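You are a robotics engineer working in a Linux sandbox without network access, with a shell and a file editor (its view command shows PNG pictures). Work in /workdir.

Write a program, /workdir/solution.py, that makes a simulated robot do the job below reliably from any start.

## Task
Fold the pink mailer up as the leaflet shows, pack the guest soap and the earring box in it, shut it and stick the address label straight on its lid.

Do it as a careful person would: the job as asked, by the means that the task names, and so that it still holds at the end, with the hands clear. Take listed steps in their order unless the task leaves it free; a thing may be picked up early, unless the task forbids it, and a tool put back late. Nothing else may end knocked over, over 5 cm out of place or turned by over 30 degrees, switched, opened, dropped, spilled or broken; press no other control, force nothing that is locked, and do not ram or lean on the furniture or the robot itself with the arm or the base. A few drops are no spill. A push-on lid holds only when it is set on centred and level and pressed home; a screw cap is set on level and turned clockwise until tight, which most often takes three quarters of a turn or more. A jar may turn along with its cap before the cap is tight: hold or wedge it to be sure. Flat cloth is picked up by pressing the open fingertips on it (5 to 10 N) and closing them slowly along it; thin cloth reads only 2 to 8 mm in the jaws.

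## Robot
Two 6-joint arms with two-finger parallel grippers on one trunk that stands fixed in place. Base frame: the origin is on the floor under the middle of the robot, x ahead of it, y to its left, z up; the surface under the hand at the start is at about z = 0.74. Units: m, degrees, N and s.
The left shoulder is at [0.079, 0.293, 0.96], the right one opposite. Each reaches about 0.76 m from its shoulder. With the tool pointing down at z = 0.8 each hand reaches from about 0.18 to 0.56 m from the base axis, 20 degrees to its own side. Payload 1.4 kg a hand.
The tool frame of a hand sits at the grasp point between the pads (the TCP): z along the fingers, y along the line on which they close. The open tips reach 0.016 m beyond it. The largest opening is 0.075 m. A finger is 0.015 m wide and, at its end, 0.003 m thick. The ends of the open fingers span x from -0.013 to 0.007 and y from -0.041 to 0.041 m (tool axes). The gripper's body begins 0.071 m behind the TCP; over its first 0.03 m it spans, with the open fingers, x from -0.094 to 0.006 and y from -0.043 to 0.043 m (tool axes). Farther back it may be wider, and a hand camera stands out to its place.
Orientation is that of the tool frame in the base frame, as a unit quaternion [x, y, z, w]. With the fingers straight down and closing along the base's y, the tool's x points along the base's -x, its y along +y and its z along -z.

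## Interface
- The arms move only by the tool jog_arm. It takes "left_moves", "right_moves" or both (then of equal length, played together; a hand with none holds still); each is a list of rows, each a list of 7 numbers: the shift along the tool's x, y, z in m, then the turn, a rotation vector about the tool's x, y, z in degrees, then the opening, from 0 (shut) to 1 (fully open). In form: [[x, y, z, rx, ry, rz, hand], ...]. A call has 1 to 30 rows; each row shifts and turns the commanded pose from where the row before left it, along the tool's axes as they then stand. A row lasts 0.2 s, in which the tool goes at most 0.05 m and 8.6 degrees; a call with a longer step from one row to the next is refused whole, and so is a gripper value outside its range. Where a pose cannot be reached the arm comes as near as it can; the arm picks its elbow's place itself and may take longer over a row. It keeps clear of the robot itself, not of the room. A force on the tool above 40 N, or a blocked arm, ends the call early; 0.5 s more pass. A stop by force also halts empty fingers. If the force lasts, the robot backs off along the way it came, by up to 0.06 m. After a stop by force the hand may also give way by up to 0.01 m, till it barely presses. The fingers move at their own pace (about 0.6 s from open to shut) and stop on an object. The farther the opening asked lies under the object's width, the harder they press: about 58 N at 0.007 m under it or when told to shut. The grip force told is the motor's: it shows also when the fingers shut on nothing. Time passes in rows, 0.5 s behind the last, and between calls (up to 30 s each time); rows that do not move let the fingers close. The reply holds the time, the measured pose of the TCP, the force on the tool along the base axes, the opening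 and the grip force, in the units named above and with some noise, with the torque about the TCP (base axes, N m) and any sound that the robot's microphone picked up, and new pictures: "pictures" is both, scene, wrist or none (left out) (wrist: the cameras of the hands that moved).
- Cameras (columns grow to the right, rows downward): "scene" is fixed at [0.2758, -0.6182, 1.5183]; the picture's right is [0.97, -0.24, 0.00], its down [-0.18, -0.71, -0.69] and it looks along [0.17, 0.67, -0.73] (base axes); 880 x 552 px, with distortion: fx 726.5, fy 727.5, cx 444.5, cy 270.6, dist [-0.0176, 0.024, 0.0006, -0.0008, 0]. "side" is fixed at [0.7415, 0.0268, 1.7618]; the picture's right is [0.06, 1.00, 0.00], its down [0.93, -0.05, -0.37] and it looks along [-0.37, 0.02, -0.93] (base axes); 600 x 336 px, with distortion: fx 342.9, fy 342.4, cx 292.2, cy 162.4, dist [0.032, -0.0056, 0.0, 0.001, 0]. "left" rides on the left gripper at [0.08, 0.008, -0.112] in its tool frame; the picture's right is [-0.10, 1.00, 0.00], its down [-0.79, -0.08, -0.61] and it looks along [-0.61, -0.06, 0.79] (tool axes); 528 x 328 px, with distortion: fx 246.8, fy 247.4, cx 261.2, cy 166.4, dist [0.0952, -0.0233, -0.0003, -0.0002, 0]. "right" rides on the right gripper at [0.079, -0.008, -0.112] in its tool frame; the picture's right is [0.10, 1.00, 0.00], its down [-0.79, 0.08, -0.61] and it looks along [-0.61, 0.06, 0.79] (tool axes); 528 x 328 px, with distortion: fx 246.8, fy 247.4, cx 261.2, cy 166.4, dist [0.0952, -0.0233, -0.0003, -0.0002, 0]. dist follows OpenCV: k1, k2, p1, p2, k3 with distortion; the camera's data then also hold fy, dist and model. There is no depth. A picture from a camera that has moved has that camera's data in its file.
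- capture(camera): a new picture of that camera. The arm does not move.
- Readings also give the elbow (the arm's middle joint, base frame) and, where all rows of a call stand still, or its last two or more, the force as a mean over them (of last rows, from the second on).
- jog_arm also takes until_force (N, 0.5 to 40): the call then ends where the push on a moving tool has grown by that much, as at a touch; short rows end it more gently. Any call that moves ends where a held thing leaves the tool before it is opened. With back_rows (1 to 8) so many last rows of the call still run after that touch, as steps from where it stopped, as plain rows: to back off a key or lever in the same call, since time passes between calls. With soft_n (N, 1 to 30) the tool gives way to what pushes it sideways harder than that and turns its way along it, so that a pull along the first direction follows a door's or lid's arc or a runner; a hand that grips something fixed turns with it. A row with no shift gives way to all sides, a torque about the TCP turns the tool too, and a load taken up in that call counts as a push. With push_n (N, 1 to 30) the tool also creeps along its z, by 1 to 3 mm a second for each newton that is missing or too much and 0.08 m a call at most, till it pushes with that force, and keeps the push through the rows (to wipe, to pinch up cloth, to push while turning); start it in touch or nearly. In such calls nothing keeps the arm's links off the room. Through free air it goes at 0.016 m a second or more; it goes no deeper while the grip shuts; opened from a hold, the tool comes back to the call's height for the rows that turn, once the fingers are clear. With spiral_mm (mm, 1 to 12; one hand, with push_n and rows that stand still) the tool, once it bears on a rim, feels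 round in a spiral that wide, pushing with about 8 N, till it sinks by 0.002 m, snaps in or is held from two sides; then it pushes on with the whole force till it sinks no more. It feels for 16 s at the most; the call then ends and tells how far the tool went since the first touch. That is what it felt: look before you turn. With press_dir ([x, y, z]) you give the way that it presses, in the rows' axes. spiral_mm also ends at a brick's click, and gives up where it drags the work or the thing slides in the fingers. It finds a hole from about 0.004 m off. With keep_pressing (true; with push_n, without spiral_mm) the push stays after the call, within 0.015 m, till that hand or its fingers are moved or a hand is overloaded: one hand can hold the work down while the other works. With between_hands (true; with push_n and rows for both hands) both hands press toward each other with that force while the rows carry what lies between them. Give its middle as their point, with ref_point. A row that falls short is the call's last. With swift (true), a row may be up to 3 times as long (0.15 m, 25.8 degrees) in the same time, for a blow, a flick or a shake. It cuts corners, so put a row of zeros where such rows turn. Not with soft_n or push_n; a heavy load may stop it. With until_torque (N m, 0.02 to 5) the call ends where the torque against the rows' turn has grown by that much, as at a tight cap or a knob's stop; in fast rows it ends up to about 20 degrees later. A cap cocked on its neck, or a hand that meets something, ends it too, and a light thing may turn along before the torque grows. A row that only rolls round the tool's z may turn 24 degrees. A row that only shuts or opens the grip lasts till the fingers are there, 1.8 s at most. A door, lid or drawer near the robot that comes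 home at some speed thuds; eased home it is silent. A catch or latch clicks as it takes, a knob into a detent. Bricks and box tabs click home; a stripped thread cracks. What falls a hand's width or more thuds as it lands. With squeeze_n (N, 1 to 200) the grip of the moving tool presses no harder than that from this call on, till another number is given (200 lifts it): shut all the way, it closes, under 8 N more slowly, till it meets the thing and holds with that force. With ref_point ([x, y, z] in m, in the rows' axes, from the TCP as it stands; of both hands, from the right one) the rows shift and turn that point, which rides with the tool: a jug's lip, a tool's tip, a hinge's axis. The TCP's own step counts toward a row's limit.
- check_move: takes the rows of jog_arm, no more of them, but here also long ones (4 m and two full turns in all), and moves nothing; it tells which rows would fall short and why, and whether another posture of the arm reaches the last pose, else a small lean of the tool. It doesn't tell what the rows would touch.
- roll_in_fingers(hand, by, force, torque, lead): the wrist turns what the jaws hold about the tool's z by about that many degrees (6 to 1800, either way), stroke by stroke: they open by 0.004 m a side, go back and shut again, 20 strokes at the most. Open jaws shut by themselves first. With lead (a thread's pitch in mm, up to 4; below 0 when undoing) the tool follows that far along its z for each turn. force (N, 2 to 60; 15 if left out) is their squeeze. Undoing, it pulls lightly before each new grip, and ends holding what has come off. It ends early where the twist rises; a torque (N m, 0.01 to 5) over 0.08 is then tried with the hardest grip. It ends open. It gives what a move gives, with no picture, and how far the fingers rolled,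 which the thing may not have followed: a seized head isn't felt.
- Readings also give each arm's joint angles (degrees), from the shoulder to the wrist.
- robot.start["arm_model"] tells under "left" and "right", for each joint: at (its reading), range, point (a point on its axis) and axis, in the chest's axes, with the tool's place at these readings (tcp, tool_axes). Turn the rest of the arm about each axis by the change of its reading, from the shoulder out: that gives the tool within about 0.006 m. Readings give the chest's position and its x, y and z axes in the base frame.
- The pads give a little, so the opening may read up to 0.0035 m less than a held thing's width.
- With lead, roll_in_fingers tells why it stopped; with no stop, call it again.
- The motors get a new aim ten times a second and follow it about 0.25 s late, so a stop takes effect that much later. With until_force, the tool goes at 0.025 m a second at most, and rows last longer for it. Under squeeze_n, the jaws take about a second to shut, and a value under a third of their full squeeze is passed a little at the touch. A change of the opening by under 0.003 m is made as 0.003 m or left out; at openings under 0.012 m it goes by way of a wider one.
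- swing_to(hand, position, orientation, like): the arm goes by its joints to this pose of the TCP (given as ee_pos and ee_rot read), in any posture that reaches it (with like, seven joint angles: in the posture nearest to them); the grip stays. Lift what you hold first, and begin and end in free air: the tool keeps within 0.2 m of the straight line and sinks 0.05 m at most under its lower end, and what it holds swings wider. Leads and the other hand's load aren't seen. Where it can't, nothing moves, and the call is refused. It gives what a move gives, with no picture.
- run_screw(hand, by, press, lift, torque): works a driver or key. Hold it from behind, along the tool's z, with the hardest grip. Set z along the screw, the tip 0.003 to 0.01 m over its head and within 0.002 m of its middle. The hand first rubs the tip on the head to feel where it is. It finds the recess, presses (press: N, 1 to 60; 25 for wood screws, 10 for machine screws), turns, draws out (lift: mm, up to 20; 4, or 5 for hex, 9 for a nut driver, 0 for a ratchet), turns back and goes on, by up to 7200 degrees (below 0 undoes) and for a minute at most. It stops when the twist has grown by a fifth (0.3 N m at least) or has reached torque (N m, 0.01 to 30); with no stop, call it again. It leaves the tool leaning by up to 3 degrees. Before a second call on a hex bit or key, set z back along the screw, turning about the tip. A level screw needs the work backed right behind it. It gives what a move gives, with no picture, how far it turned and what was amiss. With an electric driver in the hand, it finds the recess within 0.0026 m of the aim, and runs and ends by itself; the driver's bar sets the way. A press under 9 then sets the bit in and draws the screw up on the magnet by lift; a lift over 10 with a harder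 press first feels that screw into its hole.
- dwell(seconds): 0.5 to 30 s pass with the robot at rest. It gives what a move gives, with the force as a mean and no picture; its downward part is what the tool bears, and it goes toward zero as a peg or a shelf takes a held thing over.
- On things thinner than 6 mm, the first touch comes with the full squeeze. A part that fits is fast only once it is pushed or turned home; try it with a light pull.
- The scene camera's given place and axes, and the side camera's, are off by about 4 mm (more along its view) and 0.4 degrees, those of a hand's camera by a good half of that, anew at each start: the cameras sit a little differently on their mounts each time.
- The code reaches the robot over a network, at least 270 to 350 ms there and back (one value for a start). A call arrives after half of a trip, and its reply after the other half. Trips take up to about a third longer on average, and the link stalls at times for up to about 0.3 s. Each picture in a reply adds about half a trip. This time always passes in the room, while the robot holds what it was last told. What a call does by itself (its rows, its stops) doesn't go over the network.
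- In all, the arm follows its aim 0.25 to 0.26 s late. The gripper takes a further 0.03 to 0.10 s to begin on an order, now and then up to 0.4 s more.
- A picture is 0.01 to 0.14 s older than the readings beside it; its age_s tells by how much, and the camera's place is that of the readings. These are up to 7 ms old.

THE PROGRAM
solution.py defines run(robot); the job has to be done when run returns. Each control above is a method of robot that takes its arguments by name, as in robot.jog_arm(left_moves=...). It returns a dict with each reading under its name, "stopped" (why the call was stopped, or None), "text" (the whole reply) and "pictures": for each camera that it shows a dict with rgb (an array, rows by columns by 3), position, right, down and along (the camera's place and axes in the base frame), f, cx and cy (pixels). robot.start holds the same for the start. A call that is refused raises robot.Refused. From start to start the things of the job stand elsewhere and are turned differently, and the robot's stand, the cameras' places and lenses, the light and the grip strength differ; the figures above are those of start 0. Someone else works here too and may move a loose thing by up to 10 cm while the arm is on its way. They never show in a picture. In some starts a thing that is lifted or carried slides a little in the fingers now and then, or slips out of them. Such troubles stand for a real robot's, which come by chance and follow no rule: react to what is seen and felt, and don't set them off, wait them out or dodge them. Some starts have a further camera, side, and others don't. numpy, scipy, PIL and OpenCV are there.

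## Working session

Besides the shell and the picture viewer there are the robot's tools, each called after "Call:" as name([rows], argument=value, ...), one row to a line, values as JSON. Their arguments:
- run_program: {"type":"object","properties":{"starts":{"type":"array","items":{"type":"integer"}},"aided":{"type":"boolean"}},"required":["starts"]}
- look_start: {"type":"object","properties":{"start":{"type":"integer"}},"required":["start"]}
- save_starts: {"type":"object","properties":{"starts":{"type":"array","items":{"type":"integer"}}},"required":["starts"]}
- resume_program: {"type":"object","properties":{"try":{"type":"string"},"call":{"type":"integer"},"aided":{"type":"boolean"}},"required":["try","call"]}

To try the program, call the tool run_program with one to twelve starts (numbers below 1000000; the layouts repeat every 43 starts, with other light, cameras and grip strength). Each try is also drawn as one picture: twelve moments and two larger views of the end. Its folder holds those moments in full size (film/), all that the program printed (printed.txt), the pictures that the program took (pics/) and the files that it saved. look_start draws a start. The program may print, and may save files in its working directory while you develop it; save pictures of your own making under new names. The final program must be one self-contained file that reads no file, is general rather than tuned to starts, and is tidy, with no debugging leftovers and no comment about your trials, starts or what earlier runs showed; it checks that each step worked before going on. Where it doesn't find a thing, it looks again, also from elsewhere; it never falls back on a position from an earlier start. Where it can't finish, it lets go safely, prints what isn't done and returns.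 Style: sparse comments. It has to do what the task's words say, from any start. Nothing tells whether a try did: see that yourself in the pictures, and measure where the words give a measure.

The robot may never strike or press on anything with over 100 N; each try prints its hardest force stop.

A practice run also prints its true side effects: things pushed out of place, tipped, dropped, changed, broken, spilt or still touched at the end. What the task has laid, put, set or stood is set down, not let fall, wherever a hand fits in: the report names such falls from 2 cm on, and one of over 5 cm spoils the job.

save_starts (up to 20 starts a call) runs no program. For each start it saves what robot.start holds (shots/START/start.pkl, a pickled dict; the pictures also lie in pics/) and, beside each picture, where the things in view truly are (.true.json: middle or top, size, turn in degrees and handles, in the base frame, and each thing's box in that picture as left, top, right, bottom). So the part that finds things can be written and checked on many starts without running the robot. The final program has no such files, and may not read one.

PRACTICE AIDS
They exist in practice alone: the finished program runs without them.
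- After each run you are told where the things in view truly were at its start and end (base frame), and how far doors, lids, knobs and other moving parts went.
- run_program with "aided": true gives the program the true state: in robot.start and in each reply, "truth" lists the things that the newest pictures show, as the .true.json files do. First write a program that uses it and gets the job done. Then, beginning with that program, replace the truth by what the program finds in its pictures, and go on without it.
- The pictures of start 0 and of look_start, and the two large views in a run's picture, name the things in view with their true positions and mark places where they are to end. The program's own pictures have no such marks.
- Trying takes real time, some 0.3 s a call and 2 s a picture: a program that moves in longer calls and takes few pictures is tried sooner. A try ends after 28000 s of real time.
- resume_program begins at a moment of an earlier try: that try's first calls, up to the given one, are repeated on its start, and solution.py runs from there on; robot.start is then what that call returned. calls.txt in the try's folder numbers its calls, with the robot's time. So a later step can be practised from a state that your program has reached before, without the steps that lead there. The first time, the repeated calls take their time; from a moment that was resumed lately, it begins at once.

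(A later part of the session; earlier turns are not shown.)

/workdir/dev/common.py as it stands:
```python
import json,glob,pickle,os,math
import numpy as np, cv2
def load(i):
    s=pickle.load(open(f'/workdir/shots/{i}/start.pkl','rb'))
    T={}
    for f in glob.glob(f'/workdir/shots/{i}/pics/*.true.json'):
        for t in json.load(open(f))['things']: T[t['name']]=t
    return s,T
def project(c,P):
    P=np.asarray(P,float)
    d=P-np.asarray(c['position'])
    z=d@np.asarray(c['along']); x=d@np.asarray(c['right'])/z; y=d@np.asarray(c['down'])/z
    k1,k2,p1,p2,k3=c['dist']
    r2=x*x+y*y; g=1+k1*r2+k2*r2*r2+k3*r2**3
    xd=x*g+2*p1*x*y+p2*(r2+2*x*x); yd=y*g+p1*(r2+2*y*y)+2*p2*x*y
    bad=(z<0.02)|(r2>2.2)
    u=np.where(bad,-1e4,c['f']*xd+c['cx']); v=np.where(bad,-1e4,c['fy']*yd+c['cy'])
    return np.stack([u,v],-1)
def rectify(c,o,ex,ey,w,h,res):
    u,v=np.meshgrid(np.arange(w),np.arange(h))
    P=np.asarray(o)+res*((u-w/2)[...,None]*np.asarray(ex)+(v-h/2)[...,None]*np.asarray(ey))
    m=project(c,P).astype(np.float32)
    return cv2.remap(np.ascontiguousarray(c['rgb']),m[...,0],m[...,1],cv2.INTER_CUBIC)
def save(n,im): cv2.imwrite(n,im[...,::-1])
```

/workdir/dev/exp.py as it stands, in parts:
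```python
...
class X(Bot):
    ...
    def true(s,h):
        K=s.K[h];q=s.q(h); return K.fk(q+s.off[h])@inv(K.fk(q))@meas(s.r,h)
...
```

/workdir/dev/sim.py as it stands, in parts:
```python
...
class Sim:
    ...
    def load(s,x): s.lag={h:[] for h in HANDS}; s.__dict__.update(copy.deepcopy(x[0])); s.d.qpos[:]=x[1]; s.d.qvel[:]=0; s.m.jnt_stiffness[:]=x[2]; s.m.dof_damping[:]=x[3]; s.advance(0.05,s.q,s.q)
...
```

```bash
cd /workdir; cat dev/job.py; cat dev/first.py; cat dev/harness.py
```

```text
from core import *


def flat_rim(angles):
    T = panel_poses(angles)
    return OUTLINE[[T[name][2, 2] > 0.9999 for name in OWNER]]


class Stroke:
    """Rows for one hand, laid out in the mailer's frame as the path of one fingertip."""

    def __init__(self, rig, hand, R, side=(0, 0, 0), gap=0.0):
        self.rig, self.hand = rig, hand
        self.finger = np.sign(np.round(R[:, 1] @ side, 3))
        self.p, self.R, self.gap, self.force = None, R, gap, np.zeros(3)
        self.path, self.gaps, self.forces = [], [], []
        self.floor = 0.0

    def tip(self, R, gap):
        return vec(np.clip(-1 - 30 * R[2, 0], -5, 4.5), self.finger * gap / 2, 16)

    def pose(self, p, R, gap):
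        return placed(self.rig.M, p + self.floor * Z, R, self.tip(R, gap))

    def add(self, rows):
        self.path += rows
        self.gaps += [self.gap] * len(rows)
        self.forces += [self.force] * len(rows)
        return self

    def arrive(self, p, height=90, step=25.0):
        gap, self.gap, self.p = self.gap, self.rig.gap[self.hand], np.asarray(p, float)
        self.add(self.rig.rise(self.hand, TABLE + height, step))
        self.gap = gap
        start = self.path[-1] if self.path else None
        return self.add(self.rig.cross(self.hand, self.pose(p, self.R, gap), TABLE + height, step, start))

    def to(self, p=None, R=None, gap=None, force=(0, 0, 0), step=12.0, rows=1):
        p = self.p if p is None else np.asarray(p, float)
        R, gap = self.R if R is None else R, self.gap if gap is None else gap
        p0, R0, gap0, force0, turn = self.p, self.R, self.gap, self.force, rotvec(R @ self.R.T)
        sizes = np.linalg.norm(p - p0) / step, np.linalg.norm(turn) / 7, abs(gap - gap0) / 20, rows
        arm = self.rig.arms[self.hand]
        bend = arm.joints_for(self.pose(p, R, gap)) - arm.joints_for(self.pose(p0, R0, gap0))
        count = int(np.ceil(max(*sizes, abs(bend[:4]).max() / max(4, step / 3)) - 1e-6))
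        for s in np.arange(1, count + 1) / count:
            self.p, self.R = p0 + s * (p - p0), rot(s * turn) @ R0
            self.gap, self.force = gap0 + s * (gap - gap0), force0 + s * (force - force0)
            T = self.rig.command(self.hand, self.pose(self.p, self.R, self.gap),
                                 self.rig.M[:3, :3] @ self.force, self.tip(self.R, self.gap))
            self.add(self.rig.line(self.hand, [T], 45, 8.4, self.path[-1] if self.path else None))
        return self

    def reached(self):
        return at(inv(self.rig.M) @ self.rig.tool(self.hand), self.tip(self.R, self.gap)) - self.floor * Z

    def touched(self, height):
        """Takes heights from here on from the surface that the fingertip presses on."""
        error = self.reached()[2] - height
        self.floor, self.p = self.floor + error, self.p - error * Z

    def stay(self):
        """Goes on from where the fingertip now is."""
        self.p = self.reached() * (1, 1, 0) + self.p * Z

    def by(self, d, **how):
        return self.to(self.p + d, **how)

    def wait(self, rows):
        return self.to(force=self.force, rows=rows)


class Crease:
    """A crease of the flat blank, and the upright plane in which its flap is folded."""

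    def __init__(self, origin, inward, length):
        self.origin, self.inward, self.length = vec(*origin, 0), inward, length

    def point(self, u, z):
        return self.origin + u * self.inward + z * Z

    def along(self, angle):
        return Z * sin(angle) - self.inward * cos(angle)

    def arc(self, angle, radius):
        return self.origin + Z * CARD / 2 + radius * self.along(angle)

    def tilted(self, R, tilt):
        return rot(np.cross(self.inward, Z) * tilt) @ R


def upright(body, lean):
    return facing(leaning((body, lean)), body)


class Job(Rig):
    def __init__(self, robot):
        super().__init__(robot)
        self.calibration = Calibration(self.arms)
        self.angles = {}
        self.M = None

    def find_blank(self):
        view = self.view("scene")
        grid = table_grid((430, 0), 400, 8, CARD)
        _, M = match_blank(card_evidence(view, grid), grid, range(0, 360, 6))
        T, _, _ = view.fit(inv(view.T) @ M, OUTLINE, (12, 7, 4, 3), [30] * 3 + [2] * 3)
        M = view.T @ T
        ray = M[:3, 3] - view.T[:3, 3]
        self.M = flat_pose(*(M[:3, 3] + ray * (TABLE - M[2, 3]) / ray[2] / 2)[:2], yaw_of(M))
        self.calibration.new_place(self.M, (7, 7, 0.6))

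    def sight(self, hand, rough=False):
        """Adds a hand's picture of the flat parts of the blank to the calibration."""
        view = self.view(hand)
        given = view.T
        if self.width(hand) > OPEN - 1:
            self.calibration.add_fingers(hand, view, self.reading(hand))
        view.T, M, rim = self.camera(hand, view), self.M, flat_rim(self.angles)
        if rough:
            grid = table_grid(M[:2, 3], 330, 5, CARD)
            _, M = match_blank(card_evidence(view, grid), grid, yaw_of(M) + np.arange(-12, 13, 3))
        reaches = (22, 14, 8, 5, 3, 3) if rough else (12, 7, 4, 3)
        T, info, good = view.fit(inv(view.T) @ M, rim, reaches, [25] * 3 + [5] * 3)
        if good.sum() > 40:
            self.calibration.add(hand, self.joints(hand), given, T, info)

    def calibrate(self):
        for k, (p, lean, body) in enumerate((
                ((170, -40, 170), [], (-0.8, 0.6)),
                ((175, 40, 110), [(-X, 15)], (-1, -0.4)),
                ((120, -110, 110), [(-X, 30)], (0, 1)),
                ((175, -20, 100), [(Y, 30)], (-1, 0.1)))):
            paths = {}
            for h, s in SIDE.items():
                flip = vec(s, 1, 1)
                R = facing(leaning(*lean) * flip, vec(*body, 0) * flip)
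                paths[h] = self.cross(h, self.eased(h, placed(flat_pose(*self.M[:2, 3], -90), p * flip, R)), TABLE + 100)
            self.play(paths, rest=1, pictures="wrist")
            for h in HANDS:
                self.sight(h, rough=k == 0)
            self.M = self.calibration.solve()

    def locate(self):
        pass

    def run(self, *strokes, **options):
        paths = {s.hand: s.path for s in strokes}
        gaps = {s.hand: [self.gap[s.hand]] + s.gaps for s in strokes}
        for s in strokes:
            s.path, s.gaps, s.forces = [], [], []
        return self.play(paths, gaps, **options)

    def here(self, hand):
        """A stroke that begins where the hand is."""
        T = inv(self.M) @ self.tool(hand)
        stroke = Stroke(self, hand, T[:3, :3], gap=self.gap[hand])
        stroke.p = stroke.reached()
        return stroke

    def pin(self, hand, p, force=9, height=90, lean=25, tilt=8, heading=0, above=14):
        """Shut fingers, leaning away from the other hand, that press on the card."""
        inward = -SIDE[hand] * X
        R = facing(leaning((inward, lean), (Y, tilt)), inward * cos(heading) + Y * sin(heading))
        R = self.M[:3, :3].T @ self.eased(hand, placed(self.M, (*p, CARD), R))[:3, :3]
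        stroke = Stroke(self, hand, R).arrive((*p, above), height)
        return stroke.to((*p, CARD), step=6).to(force=-Z * force, rows=2)

    def aside(self, hand, height=100):
        s, square = SIDE[hand], inv(self.M) @ flat_pose(*self.M[:2, 3], -90)
        T = self.eased(hand, placed(self.M @ square, (s * 210, -40, 140), upright(unit((-s, 1, 0)), 10)))
        return Stroke(self, hand, self.M[:3, :3].T @ T[:3, :3], gap=OPEN).arrive(at(square, (s * 210, -40, 140)), height)

    def clear(self):
        for hand in HANDS:
            rise = TABLE + 110 - at(self.tool(hand), TIP)[2]
            if rise > 8:
                self.move(hand, [self.eased(hand, pose(Z * rise) @ self.tool(hand))])
        self.run(*map(self.aside, HANDS), pictures="wrist")
        self.settle()

    def stance(self, hand, crease, body, lean, *keys):
        """Tool axes for work on a crease: leaning along it no more than it takes to reach the keys (u, z, tilt)."""
        for lean in range(lean, 40, 3):
            R = upright(body, lean)
            if self.reaches(hand, *(placed(self.M, crease.point(u, z), crease.tilted(R, tilt)) for u, z, tilt in keys)):
                return R
        raise Unreachable("a flap is out of reach")

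    def catch(self, hand, crease, R, pin, push=6):
        """Sets one fingertip on the table and lets it slide up against a flat flap's cut edge."""
        length = crease.length
        stroke = Stroke(self, hand, crease.tilted(R, 4), -crease.inward, OPEN)
        stroke.arrive(crease.point(-length - 6, 10), 70).to(crease.point(-length - 6, -2), force=-7 * Z, step=5)
        self.run(stroke.wait(1))
        stroke.touched(0)
        stroke.to(crease.point(-length, 0), force=push * crease.inward - 7 * Z, rows=2)
        stroke.to(force=push * crease.inward - Z, rows=5)
        self.brace(pin, stroke)
        return stroke

    def brace(self, pin, stroke, share=0.6):
        """Lets the pinning hand lean against the stroke's push, row by row."""
        for force in stroke.forces[len(pin.path):]:
            pin.to(force=pin.force * Z - share * force * (1, 1, 0), rows=1, step=200)

    def carry(self, stroke, pin, crease, R, keys):
        """Takes a flap through the keys: angle, radius less its length, tilt, opening, thrust along it, push across it."""
        for angle, short, tilt, gap, thrust, push in keys:
            force = push * crease.along(angle + 90) - thrust * crease.along(angle)
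            stroke.to(crease.arc(angle, crease.length - short) - Z, crease.tilted(R, tilt), gap, force, step=18)
        self.brace(pin, stroke)

    def let_up(self, stroke, pin, crease):
        for angle in range(155, 60, -20):
            stroke.to(crease.arc(angle, crease.length - 8), step=20)
        stroke.to(crease.arc(70, crease.length + 25), step=20)
        self.brace(pin, stroke)
        self.run(stroke, pin, pictures="wrist")

    def fold_back_ear(self, hand, thrust=10):
        s = SIDE[hand]
        crease = Crease((s * 90, 76), -s * X, 49)
        R = self.stance(hand, crease, Y, 3, (30, 50, 0), (60, 5, 20))
        pin = self.pin(OTHER[hand], (-s * 46, 82), 20, lean=30)
        self.run(pin, self.aside(hand), pictures="wrist")
        self.locate()
        pin.stay()
        if self.angles.get(hand + " back ear", 0) < 12:
            stroke = self.catch(hand, crease, R, pin)
            self.carry(stroke, pin, crease, R, [(angle, 0, 4, OPEN, share * thrust, 1)
                                                for angle, share in ((8, 0.8), (20, 1), (35, 1), (50, 0.8))])
            self.carry(stroke, pin, crease, R, ((68, 0, 6, 55, 5, 2), (88, 4, 12, 35, 3, 2)))
        else:
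            stroke = Stroke(self, hand, crease.tilted(R, 20), -crease.inward, 35).arrive(crease.point(-58, 4), 70)
            self.carry(stroke, pin, crease, R, [(angle, short, 20, 35, 0, 1) for angle, short in ((4, 4), (20, 7), (45, 10), (68, 10), (88, 10))])
        self.run(stroke, pin, pictures="wrist")
        self.carry(stroke, pin, crease, R, [(angle, 10, 20, 25, 0, push) for angle, push in ((108, 2), (130, 3), (150, 3), (172, 9))])
        self.run(stroke, pin, pictures="wrist")
        self.let_up(stroke, pin, crease)

    def fold_front(self, hand, thrust=11):
        s = SIDE[hand]
        whole, R = Crease((s * 55, 51.5), Y, 163.5), upright(-s * X, 10)
        pin = self.pin(OTHER[hand], (-s * 5, 76), 20, lean=32, tilt=-10, heading=60)
        self.run(pin, self.aside(hand), pictures="wrist")
        self.locate()
        pin.stay()
        stroke = self.catch(hand, whole, R, pin)
        self.carry(stroke, pin, whole, R, [(angle, 0, 4, OPEN, share * thrust, 1) for angle, share in
                                           ((3, 0.8), (8, 1), (14, 1), (21, 0.9), (28, 0.7), (35, 0.6))])
        self.run(stroke, pin, pictures="wrist")
        stroke.to(whole.arc(30, 166), step=20).to(whole.arc(20, 176), step=20)
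        crease, R = Crease((s * 32, -51.5), Y, 60.5), upright(-s * X, 28)
        stroke.to(crease.point(-72, 10), crease.tilted(R, 22), 45, step=15).to(crease.point(-44, 10))
        self.brace(pin, stroke)
        self.run(stroke, pin, pictures="wrist")
        pin = self.pin(OTHER[hand], (-s * 12, 21), 22, 35, lean=35, tilt=-6, heading=45, above=24)
        self.run(pin, pictures="wrist")
        pin.stay()
        push = 3
        for angle in (35, 55, 72, 90, 108, 126, 144, 160, 172):
            self.carry(stroke, pin, crease, R, [(angle, 10, 21, max(25, 52 - angle / 3), 0, push)])
            self.run(stroke, pin, pictures="wrist" if angle in (90, 172) else "none")
            self.locate()
            pin.stay()
            push = np.clip(push + 0.5 + 0.3 * (stroke.p - stroke.reached()) @ crease.along(angle + 90), 2, 22)
            self.robot.say("   lag", stroke.p - stroke.reached(), "push", round(push, 1))
        self.run(stroke.to(force=-Z * (push + 10), rows=2))
        self.let_up(stroke, pin, crease)

    def lift_side(self, hand, thrust=6):
        s = SIDE[hand]
        crease = Crease((s * 157.7, 24), -s * X, 63.3)
        R = self.stance(hand, crease, Y, 0, (20, 60, 0))
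        pin = self.pin(OTHER[hand], (-s * 50, 20), 15)
        self.run(pin, self.aside(hand), pictures="wrist")
        self.locate()
        pin.stay()
        stroke = self.catch(hand, crease, R, pin)
        self.carry(stroke, pin, crease, R, [(angle, 0, 4, OPEN, thrust * (1 - angle / 150), 1) for angle in (8, 18, 30, 44, 58, 70)])
        self.run(stroke, pin, pictures="wrist")
        stroke.to(crease.arc(70, crease.length + 20), rows=2)
        self.brace(pin, stroke)
        self.run(stroke, pin, pictures="wrist")

    def fold_front_ear(self, hand):
        s = SIDE[hand]
        self.run(self.pin(OTHER[hand], (-s * 48, 20), 20, lean=27, above=22), self.aside(hand), pictures="wrist")
        self.locate()
        lean = max(0.0, 58 * cos(self.angles.get("front", 88)))
        key = lambda x, y, z, tilt, gap: ((s * x, y, z), rot(X * tilt) @ upright(-s * X, 28), gap)
        way = [key(126, -85 - lean, 16, 18, 0), key(134, -56, 16, 18, 0), key(130, -36, 17, 18, 0),
               key(118, -22, 22, 14, 42 + lean), key(97, -16, 26, 6, 42 + lean / 2), key(75, -22, 28, 0, 35),
               key(62, -34, 28, 0, 22)]
        stroke = Stroke(self, hand, way[0][1], Y).arrive(way[0][0])
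        for k in way[1:]:
            stroke.to(*k)
        self.run(stroke.to(*key(58, -48, 28, 0, 4)).wait(1), pictures="wrist")
        for p, R, gap in way[:2:-1]:
            stroke.to(p, R, gap + 3, step=18)
        self.run(stroke.by(Z * 65, step=30), pictures="wrist")

    def take_back_ear(self, hand, angle, spot, lean):
        """Pinches a back ear at a spot (along the wall, off the wall) while the back wall stands at that angle."""
        p = at(panel_poses({"back": angle})["back"], (SIDE[hand] * 88.5, 51.5 + spot[0], spot[1]))
        while lean < 20 and not self.reaches(hand, placed(self.M, p + 40 * Z, upright(Y, lean))):
            lean += 2
        stroke = Stroke(self, hand, upright(Y, lean), gap=36).arrive(p, 115)
        self.run(stroke.to(gap=0).wait(1), squeeze_n=200, pictures="wrist")
        return stroke, lean

    def turn_back(self, stroke, by):
        T = about(vec(0, 51.5, CARD / 2), X * by / 10)
        for _ in range(10):
            stroke.to(at(T, stroke.p), T[:3, :3] @ stroke.R, force=-3 * Z)

    def raise_back(self, hand):
        """Turns the back wall up by its ears, hand over hand; this hand ends holding it down."""
        first, lean = self.take_back_ear(OTHER[hand], 0, (34, 31), 0)
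        angle = 56 - lean
        self.turn_back(first, angle)
        self.run(first, pictures="wrist")
        self.locate()
        second, _ = self.take_back_ear(hand, angle, (38, 27), 4)
        self.run(first.to(gap=36).wait(1).by(-45 * first.R[:, 2], step=25), pictures="wrist")
        self.turn_back(second, 91 - angle)
        self.run(second.to(force=-14 * Z, rows=2), self.aside(OTHER[hand]), pictures="wrist")
        return second

    def roll_side(self, hand):
        """Scoops a side flap up, turns its inner wall over the ears and pinches its tab into the slot."""
        s = SIDE[hand]
        crease, R = Crease((s * 93.3, -2), -s * X, 61), upright(Y, 33)
        stroke = Stroke(self, hand, crease.tilted(R, 42), crease.inward).arrive(crease.point(-140, 8), 70)
        self.run(stroke, pictures="wrist")
        for u, z, tilt, gap in ((-118, 9, 42, 0), (-100, 20, 42, 0), (-82, 38, 42, 30), (-62, 57, 42, 58),
                                (-35, 74, 42, 66), (-5, 82, 42, 70), (22, 80, 42, 70), (42, 72, 40, 66)):
            stroke.to(crease.point(u, z), crease.tilted(R, tilt), gap)
        self.run(stroke, pictures="wrist")
        for u, z, tilt, gap in ((52, 55, 24, 61), (49, 36, 10, 54), (40, 22, 2, 44), (31, 14, 0, 35)):
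            stroke.to(crease.point(u, z), crease.tilted(R, tilt), gap)
        self.run(stroke, pictures="wrist", squeeze_n=200)
        self.run(stroke.to(crease.point(4, 14), gap=0, rows=4).wait(2), pictures="wrist")
        return stroke

    def let_go(self, stroke, gap=30):
        self.run(stroke.to(gap=gap / 2).wait(1), pictures="wrist")
        self.run(stroke.to(gap=gap).by(-70 * stroke.R[:, 2], step=25), pictures="wrist")

    def slide(self, way, force=7):
        """Two fingertips press on the blank and take it through the places in way."""
        moves = [inv(self.M) @ M for M in way]
        across = self.M[:3, :3].T @ rot(-Z * yaw_of(moves[-1]) / 2) @ -Y
        strokes = []
        for hand, s in SIDE.items():
            p = s * 88 * across + Z * CARD
            tips = [at(M, p) for M in way]
            far = max(tips, key=lambda t: np.linalg.norm((t - self.arms[hand].points[0])[:2]))
            R = facing(leaning((-s * across, 22)), -s * across)
            R = self.M[:3, :3].T @ self.eased(hand, pose(far + Z * 30, self.M[:3, :3] @ R))[:3, :3]
            strokes.append(Stroke(self, hand, R).arrive(p + Z * 12).to(p - Z * 3, force=-3 * Z, step=6).wait(1))
        self.run(*strokes)
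        for stroke in strokes:
            stroke.touched(CARD)
            p, R = stroke.p * (1, 1, 0) + Z * CARD, stroke.R
            for T in moves:
                lead = 0.5 * force * unit(at(T, p) - stroke.p * (1, 1, 0) - Z * CARD + 1e-6)
                stroke.to(at(T, p), rot(Z * yaw_of(T) / 2) @ R, force=lead - force * Z, step=40)
        self.run(*strokes)
        for _ in range(2):
            lags = [(stroke.p - stroke.reached()) * (1, 1, 0) for stroke in strokes]
            if max(map(np.linalg.norm, lags)) > 6:
                self.run(*(stroke.to(force=stroke.force + np.clip(0.3 * lag, -3, 3), rows=2)
                           for stroke, lag in zip(strokes, lags)))
        for stroke in strokes:
            stroke.to(stroke.reached() * (1, 1, 0) + Z * CARD, force=-force * Z, rows=2).to(rows=2).by(Z * 30, step=15)
        self.run(*strokes)
        self.M = way[-1]

    def bring(self, goal):
        for _ in range(6):
            turn = wrap(yaw_of(goal) - yaw_of(self.M))
            shift = goal[:3, 3] - self.M[:3, 3]
            if abs(turn) < 7 and np.linalg.norm(shift[:2]) < 20:
                return
            parts = max(1, np.ceil(abs(turn) / 68))
            count = int(max(abs(turn) / parts / 5, np.linalg.norm(shift) / 12, 2))
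            self.slide([pose(self.M[:3, 3] + s * shift, rot(Z * s * turn / parts) @ self.M[:3, :3])
                        for s in np.arange(1, count + 1) / count])
            self.run(*map(self.aside, HANDS), pictures="wrist")
            self.locate()
from core import *
def attempt(j,f,*a,**k):
    try: f(*a,**k); return True
    except Trouble as e: j.robot.say('TROUBLE',f.__name__,a,e); j.clear()
def first_half(j):
    A=lambda n:j.robot.A.get(n,0)
    def until(test,f,*a,n=2):
        for _ in range(n):
            if not test(): attempt(j,f,*a)
    attempt(j,j.bring,flat_pose(410,-25,-90))
    for h in HANDS: until(lambda:A(h+' top')>9,j.lift_side,h); j.clear()
    until(lambda:A('front')>55,j.fold_front,'left'); j.clear()
    for h in HANDS[::-1]: until(lambda:A(h+' back ear')>70,j.fold_back_ear,h,n=3); j.clear()
    if A('front')>55:
        for h in HANDS: until(lambda:A(h+' front ear')>70,j.fold_front_ear,h); j.clear()
    if A('right back ear')>60:
        j.raise_back('right'); j.locate(); j.roll_side('left'); j.robot.dwell(seconds=1)
"dev only: logging proxy, offline stand-in, clearance model"
import sys,os,time,pickle,glob,traceback; sys.path.insert(0,'/workdir/dev')
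from core import *
import common
np.set_printoptions(suppress=True,precision=1,linewidth=220)
AB={'front wall':'front','back wall':'back','lid':'lid','tuck flap':'tuck'}
for h in HANDS:
    for a,b in (('front ear','front ear'),('back ear','back ear'),('lid wing','wing'),('outer wall','wall'),('wall top','top'),('inner wall','inner')): AB[f'{h} {a}']=f'{h} {b}'
short=lambda n:(''.join(w[0] for w in n.split()).upper()+('g' if 'wing' in n else '')) if ' ' in n else n[0].upper()
def startno():
    m=re.search(r'start(\d+)',os.getcwd()); return int(m.group(1)) if m else 20
def truth_of(r):
    A={};M=None;O={}
    for t in r.get('truth') or []:
        n=t['name']
        if n=='pink mailer': M=t
        elif n.startswith('pink mailer ') and 'now' in t: A[AB.get(n[12:],n[12:])]=t['now']
        else: O[n]=t
    return M,A,O
def capsules(arm,q,gap):
    T,P,ax=arm.chain(q); C=[]; g=gap/2
    t=lambda *p:at(T,p)
    for s in (1,-1):
        C+=[('tip',t(-1,s*(g+2),12),t(-8,s*(g+4),-12),4),('finger',t(-8,s*(g+5),-15),t(-15,s*(g+10),-62),13),('finger',t(-18,s*(g+4),-15),t(-62,s*(g+8),-66),10)]
        C+=[('body',t(-16,s*24,-93),t(-72,s*24,-93),24)]
    C+=[('cam',t(80,0,-112),t(88,0,-124),20),('stalk',t(0,0,-125),t(80,0,-122),8),('motor',t(-43,0,-115),P[5],33),('j5',P[5],P[4],36),('j4',P[4],P[3],38),('fore',P[3],P[2],36),('upper',P[2],P[1],40)]
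    return C
def segd(a,b,c,d):
    s=np.linspace(0,1,12)[:,None]; P=a+(b-a)*s; e=d-c; u=np.clip((P-c)@e/(e@e+1e-9),0,1); return np.linalg.norm(P-c-u[:,None]*e,axis=1).min()
def clearance(arms,q,gap):
    L,R=[capsules(arms[h],q[h],gap[h]) for h in HANDS]
    A,B=[np.array([[c[1],c[2]] for c in C]) for C in (L,R)]; ra,rb=[np.array([c[3] for c in C]) for C in (L,R)]
    P=A[:,None,:1]+(A[:,None,1:]-A[:,None,:1])*np.linspace(0,1,12)[:,None]; c=B[None,:,:1]; e=B[None,:,1:]-c
    u=np.clip(((P-c)*e).sum(-1,keepdims=True)/((e*e).sum(-1,keepdims=True)+1e-9),0,1); D=np.linalg.norm(P-c-u*e,axis=-1).min(-1)-ra[:,None]-rb
    i,k=np.unravel_index(D.argmin(),D.shape); best=(round(D[i,k]),L[i][0],R[k][0])
    for C in (L,R):
        for n,a,b,r in C[:-1]:
            for p in (a,b): best=min(best,(round(np.hypot(p[0]-80,max(abs(p[1])-150,0))-r) if p[0]>80 or abs(p[1])>150 else -1,n,'trunk'))
    return best
class Proxy:
    def __init__(s,robot,n0=0):
        s.rb=robot; s.start=robot.start; s.Refused=robot.Refused; s.n=n0; s.log=[]; s.f=open('log.txt','w'); s.job=None; s.t0=time.time(); s.M=None; s.A={}; s.O=truth_of(robot.start)[2]; s.seen={}; s.last=robot.start; s.states={}
        s.log.append(dict(robot.start,n=n0,tag='start',M=None))
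    def say(s,*a): print(*a,file=s.f,flush=True)
    def __getattr__(s,name):
        def call(**k):
            s.snap()
            r=getattr(s.rb,name)(**k); s.n+=1; s.note(name,r,k); return r
        return call
    def snap(s):
        j=s.job
        if j is not None:
            try: s.states[s.n]=pickle.dumps({k:v for k,v in j.__dict__.items() if k not in('robot','reply')})
            except Exception as e: pass
    def note(s,name,r,k):
        st=[f for f in traceback.extract_stack() if not f.filename.endswith('harness.py') and f.name not in('play','move','<module>','run','<lambda>','view','_run_code','_run_module_code','run_path','_run_module_as_main')]
        tag=f'{st[-1].name}:{st[-1].lineno}' if st else ''
        if 'left_ee_pos' in r: s.last=r
        M,A,O=truth_of(r); s.A.update(A); j=s.job; out=[f"{s.n} {s.last['clock']:.0f}s {tag}"]; Mj=getattr(j,'M',None)
        if j is not None and Mj is not None and name!='capture':
            keep=j.reply; j.reply=s.last
            for h in HANDS:
                if h+'_moves' in k or name!='jog_arm':
                    out.append(f"{h[0]}{at(inv(Mj)@j.tool(h),TIP)} F{np.round(Mj[:3,:3].T@np.array(s.last[h+'_contact_force'])).astype(int)} w{j.width(h):.1f}")
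            j.reply=keep
        if M is not None and Mj is not None:
            d=inv(Mj)@flat_pose(1000*M['centre'][0],1000*M['centre'][1],M['yaw']); out.append(f"M({d[0,3]:.0f},{d[1,3]:.0f},{yaw_of(d):.0f}"+(f",t{M['tilt']})" if M['tilt'] else ')'))
        s.O.update(O)
        for n,t in O.items():
            if n in('guest soap','earring box','address label','label feeder') and Mj is not None:
                d=inv(Mj)@getattr(j,'bias',np.eye(4))@pose(1000*np.array(t['centre']),rot(Z*t['yaw'])); w=f"{n.split()[-1]}({d[0,3]:.0f},{d[1,3]:.0f},{d[2,3]:.0f},{yaw_of(d):.0f},t{t['tilt']})"
                key=(t['centre'],t['yaw'],t['tilt'])
                if s.seen.setdefault(n,key)!=key: out.append(w); s.seen[n]=key
        out.append(' '.join(f"{short(n)}={v:.0f}" for n,v in sorted(A.items())))
        if r.get('stopped'): out.append('STOP '+r['stopped'][11:75])
        for key,v in r.items():
            if 'reach' in key or 'heard' in key or 'sound' in key or 'hits' in key or 'microphone' in key: out.append(f'!! {key[:22]}: {str(v)[:150]}')
        s.say(*out); s.log.append(dict({**s.last,'pictures':{}},**r,n=s.n,tag=tag,M=Mj,wall=time.time()-s.t0,kw=k,A=dict(s.A)))
    def close(s):
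        s.snap(); s.say('wall',round(time.time()-s.t0)); pickle.dump(s.log,open('log.pkl','wb')); pickle.dump(s.states,open('states.pkl','wb'))
def runjob(robot,cls,script,resume=None):
    p=Proxy(robot,resume[1] if resume else 0)
    if resume:
        j=cls.__new__(cls); j.__dict__.update(pickle.loads(pickle.load(open(f'/workdir/runs/{resume[0]}/states.pkl','rb'))[resume[1]])); j.robot=p; j.reply=robot.start
        if 'left_ee_pos' not in j.reply: j.reply=p.last=[e for e in pickle.load(open(f'/workdir/runs/{resume[0]}/log.pkl','rb')) if e['n']==resume[1]][0]
    else: j=cls(p)
    p.job=j
    if isinstance(robot,Fake): cls.sight=lambda *a,**k:None
    try: script(j)
    except Exception:
        p.say(traceback.format_exc()[-900:])
        if isinstance(robot,Fake): traceback.print_exc()
    p.close()
class Fake:
    "arms follow the rows exactly; reports reach and arm-arm clearance"
    class Refused(Exception): pass
    def __init__(s,start,resume=None):
        st,T=common.load(start); s.start=dict(st); s.pics=st['pictures']; rig=Rig(s); s.arms=rig.arms; s.T=dict(rig.aim); s.n=0
        if resume:
            s.start=dict([e for e in pickle.load(open(f'/workdir/runs/{resume[0]}/log.pkl','rb')) if e['n']==resume[1]][0]); s.n=resume[1]
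            S=pickle.loads(pickle.load(open(f'/workdir/runs/{resume[0]}/states.pkl','rb'))[resume[1]]); s.T=dict(S['aim']); s.arms=S['arms']
        s.r={k:v for k,v in s.start.items() if k.startswith(HANDS) and 'reach' not in k}; s.r.update(clock=0,pictures={},stopped=None); s.trace=[]
    def jog_arm(s,**k):
        r=dict(s.r); s.n+=1; n=max(len(k.get(h+'_moves',[])) for h in HANDS); q={h:np.array(r[h+'_joint angles'])[Arm.JOINTS] for h in HANDS}; worst=(999,); assert 0<n<=30
        for i in range(n):
            for h in HANDS:
                if h+'_moves' not in k: continue
                row=np.array(k[h+'_moves'][i]); assert np.linalg.norm(row[:3])<=0.05 and (np.linalg.norm(row[3:6])<=8.6),row
                s.T[h]=s.T[h]@nudge(row[:6]*[1000,1000,1000,1,1,1]); r[h+'_width']=row[6]*0.075
                try: q[h]=s.arms[h].joints_for(s.T[h],q[h],-0.3) if not s.arms[h].error.any() else s.arms[h].solve(s.T[h],q[h])
                except Unreachable: print('SHORT',s.n,i,h,q[h])
            gap={h:r[h+'_width']*1000 for h in HANDS}; worst=min(worst,clearance(s.arms,q,gap)+(i,)); s.trace.append((s.n,dict(q),gap))
        if worst[0]<60: print('call',s.n,'clearance',worst)
        for h in HANDS: r[h+'_joint angles']=np.insert(q[h],2,0); r[h+'_ee_pos']=s.T[h][:3,3]/1000; r[h+'_ee_rot']=Rotation.from_matrix(s.T[h][:3,:3]).as_quat()
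        r['clock']+=0.2*n+0.9; s.r=r; return r
    def capture(s,camera): return {'pictures':{camera:s.pics.get(camera,s.pics['scene'])}}
    def dwell(s,seconds): return s.r
    def swing_to(s,**k): return s.r
def true_M(j):
    M,_,_=truth_of(j.reply)
    return None if M is None else flat_pose(1000*M['centre'][0],1000*M['centre'][1],M['yaw'])
class Aided:
    "locate() from the truth, shifted as the calibration saw it"
    def lock(j):
        T=true_M(j); j.bias=np.eye(4) if T is None else j.M@inv(T)
    def locate(j,*a,**k):
        if true_M(j) is not None: j.M=j.bias@true_M(j)
        j.angles=dict(j.robot.A)
    def lifted(j,name):
        A=j.robot.A; return sum(A.get(n,0) for n in ([name] if 'inner' not in name else [name[:-5]+x for x in('inner','top','wall')]))>12
```

```bash
cd /workdir; python - <<'E'
import json,glob
f=sorted(glob.glob('shots/20/pics/*scene*.true.json'))[0]
d=json.load(open(f))
L=d if isinstance(d,list) else d.get('things',d)
for t in L:
    if 'pink mailer ' in t.get('name','') and 'lid' not in t['name'] and 'tuck' not in t['name']: continue
    print(json.dumps(t)[:700])
E
cat runs/030_start20/solution.py; cat solution.py
```

```text
{"name": "pink mailer", "centre": [0.438, 0.045, 0.741], "size": [0.186, 0.103, 0.003], "yaw": -86.0, "tilt": 0, "foot_top_z": [0.74, 0.743], "box": [327, 307, 450, 406]}
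{"name": "guest soap", "centre": [0.679, 0.22, 0.749], "size": [0.07, 0.045, 0.018], "yaw": 51.0, "tilt": 0, "foot_top_z": [0.74, 0.758], "box": [472, 236, 509, 270]}
{"name": "earring box", "centre": [0.375, 0.306, 0.749], "size": [0.05, 0.05, 0.018], "yaw": -77.0, "tilt": 0, "foot_top_z": [0.74, 0.758], "box": [295, 262, 319, 279]}
{"name": "address label", "centre": [0.61, -0.24, 0.815], "size": [0.09, 0.066, 0.0], "yaw": -64.0, "tilt": 0, "foot_top_z": [0.815, 0.816], "box": [566, 380, 671, 452]}
import sys; sys.path.insert(0,'/workdir/dev')
from harness import *
from job import *
from first import *
RES=None
class J(Aided,Job): pass
rim=panel_rim([(-45,-33),(45,-33),(45,33),(-45,33)],3); rim[:,0,2]=0
def grip(turn,pitch,side): return rot(-X*pitch)@rot(Z*turn)@facing(Y,side*X)
def script(j):
    turn,pitch,sense,piv={20:(0,15,1,0),4:(0,24,-1,0),38:(20,25,1,35),33:(30,22,-1,-35)}[startno()]
    j.find_blank(); j.calibrate(); j.lock(); M0=j.M; b0=j.bias
    t=j.robot.O.get('address label') or common.load(startno())[1]['address label']
    j.M=j.bias@flat_pose(1000*t['centre'][0],1000*t['centre'][1],t['yaw'])
    j.run(Stroke(j,'right',upright(Y,25),gap=OPEN).arrive((0,-30,130),130),pictures='wrist')
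    if not isinstance(j.robot.rb,Fake):
        v=j.view('right'); v.T=j.camera('right',v); v.pink=v.log.min(2); v.dark=-9
        T,_,good=v.fit(inv(v.T)@j.M@pose((0,0,75.3)),rim,(22,12,6,3,3),[15]*3+[2]*3); P=v.T@T
        M=pose(P[:3,3]-Z*75,rot(Z*yaw_of(P))); j.bias=M@inv(j.M)@j.bias; j.M=M
    R=grip(turn,pitch,1); p=vec(-6*sin(turn),-20,75+10*sin(pitch)); z=R[:,2]
    st=Stroke(j,'right',R,gap=24).arrive(p-35*z*(1,1,0),150).to(p,step=8); j.run(st,pictures='wrist')
    j.run(st.to(p+0.6*(p-st.reached())).wait(1),pictures='wrist')
    j.run(st.to(gap=0).wait(2),pictures='wrist')
    go=lambda s,c='wrist':j.run(s.wait(1),pictures=c)
    p0=st.p; top=0
    for a in range(4,30,3):
        T=about(vec(piv,0,75),Y*sense*a)
        try: go(st.to(at(T,p0),T[:3,:3]@R))
        except Unreachable: j.robot.say('   no roll',a); break
        m=j.M[:3,:3].T@np.array(j.reply['right_moment']); j.robot.say('   roll',a,np.round(100*m))
        if top>0.5 and abs(m[1])<0.5*top: break
        top=max(top,abs(m[1]))
    go(st.to(p0+Z*22,R)); go(st.by(vec(0,-10,25)))
    j.bias=b0; R=grip(turn,max(22,pitch),1); p=p*(1,1,0)+Z*3
    for yaw in (-45,-30,-60,-15,-75,0,-90):
        j.M=flat_pose(M0[0,3],M0[1,3],yaw-turn)
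        if j.reaches('right',*[placed(j.M,p+d,R) for d in (Z*45,Z*0,Z*130,-70*R[:,2]*(1,1,0),-70*R[:,2]*(1,1,0)+Z*60)]): break
    else: j.robot.say('no yaw'); print('no yaw')
    j.robot.say('   yaw',yaw)
    st=Stroke(j,'right',R).arrive(p+Z*45,130); j.run(st,pictures='wrist')
    for h in (28,16,8): go(st.to(p+Z*h,step=6))
    pin=j.pin('left',(-28,22),6,lean=30,tilt=0,heading=-30); j.run(pin,st.wait(1),pictures='wrist')
    go(st.to(gap=8).by(Z*3))
    for d in (12,25,30): go(st.by(-d*R[:,2]*(1,1,0),step=6))
    j.run(st.by(Z*60,step=25),pictures='wrist')
    j.run(pin.to().by(Z*60,step=20),pictures='wrist')
    j.clear(); j.robot.capture(camera='scene')
def run(robot): runjob(robot,J,script,RES)
import sys; sys.path.insert(0,'/workdir/dev')
from harness import *
from job import *
from first import *
RES=('038_start4',17)
class J(Aided,Job): pass
class Done(Exception): pass
def script(j):
    j.robot.O.setdefault('label feeder',dict(centre=[.591,-.267,.777],yaw=-104,tilt=0)); j.robot.O.setdefault('address label',dict(centre=[.543,-.255,.82],yaw=-104,tilt=0))
    st=j.here('right'); p0,R=st.p,st.R
    def go(s,tag,**k):
        try: j.run(s.wait(1),pictures='wrist',**k)
        except Blocked as e: pass
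        j.robot.say('   ',tag,np.round(100*j.M[:3,:3].T@np.array(j.reply['right_moment'])))
        t=j.robot.O['address label']; f=j.robot.O.get('label feeder')
        if f and (abs(t['tilt']-f['tilt'])>4 or abs(np.linalg.norm(np.subtract(t['centre'],f['centre'])[:2])-0.05)>0.005 and f['tilt']<3): raise Done
    try:
        T0=j.aim['right']; tip=at(j.tool('right'),TIP)
        L=pickle.loads(pickle.load(open('/workdir/runs/038_start4/states.pkl','rb'))[18])['aim']['right']
        for k in range(1,9):
            st.path=[blend(T0,L,k/8)]; st.gaps=[0]; j.run(st,pictures='wrist')
            j.robot.say('   ',k,np.round(100*j.M[:3,:3].T@np.array(j.reply['right_moment'])),j.reply['right_grasp_force'])
        j.robot.dwell(seconds=1)
    except Done: j.robot.say('released')
def run(robot): runjob(robot,J,script,RES)
```

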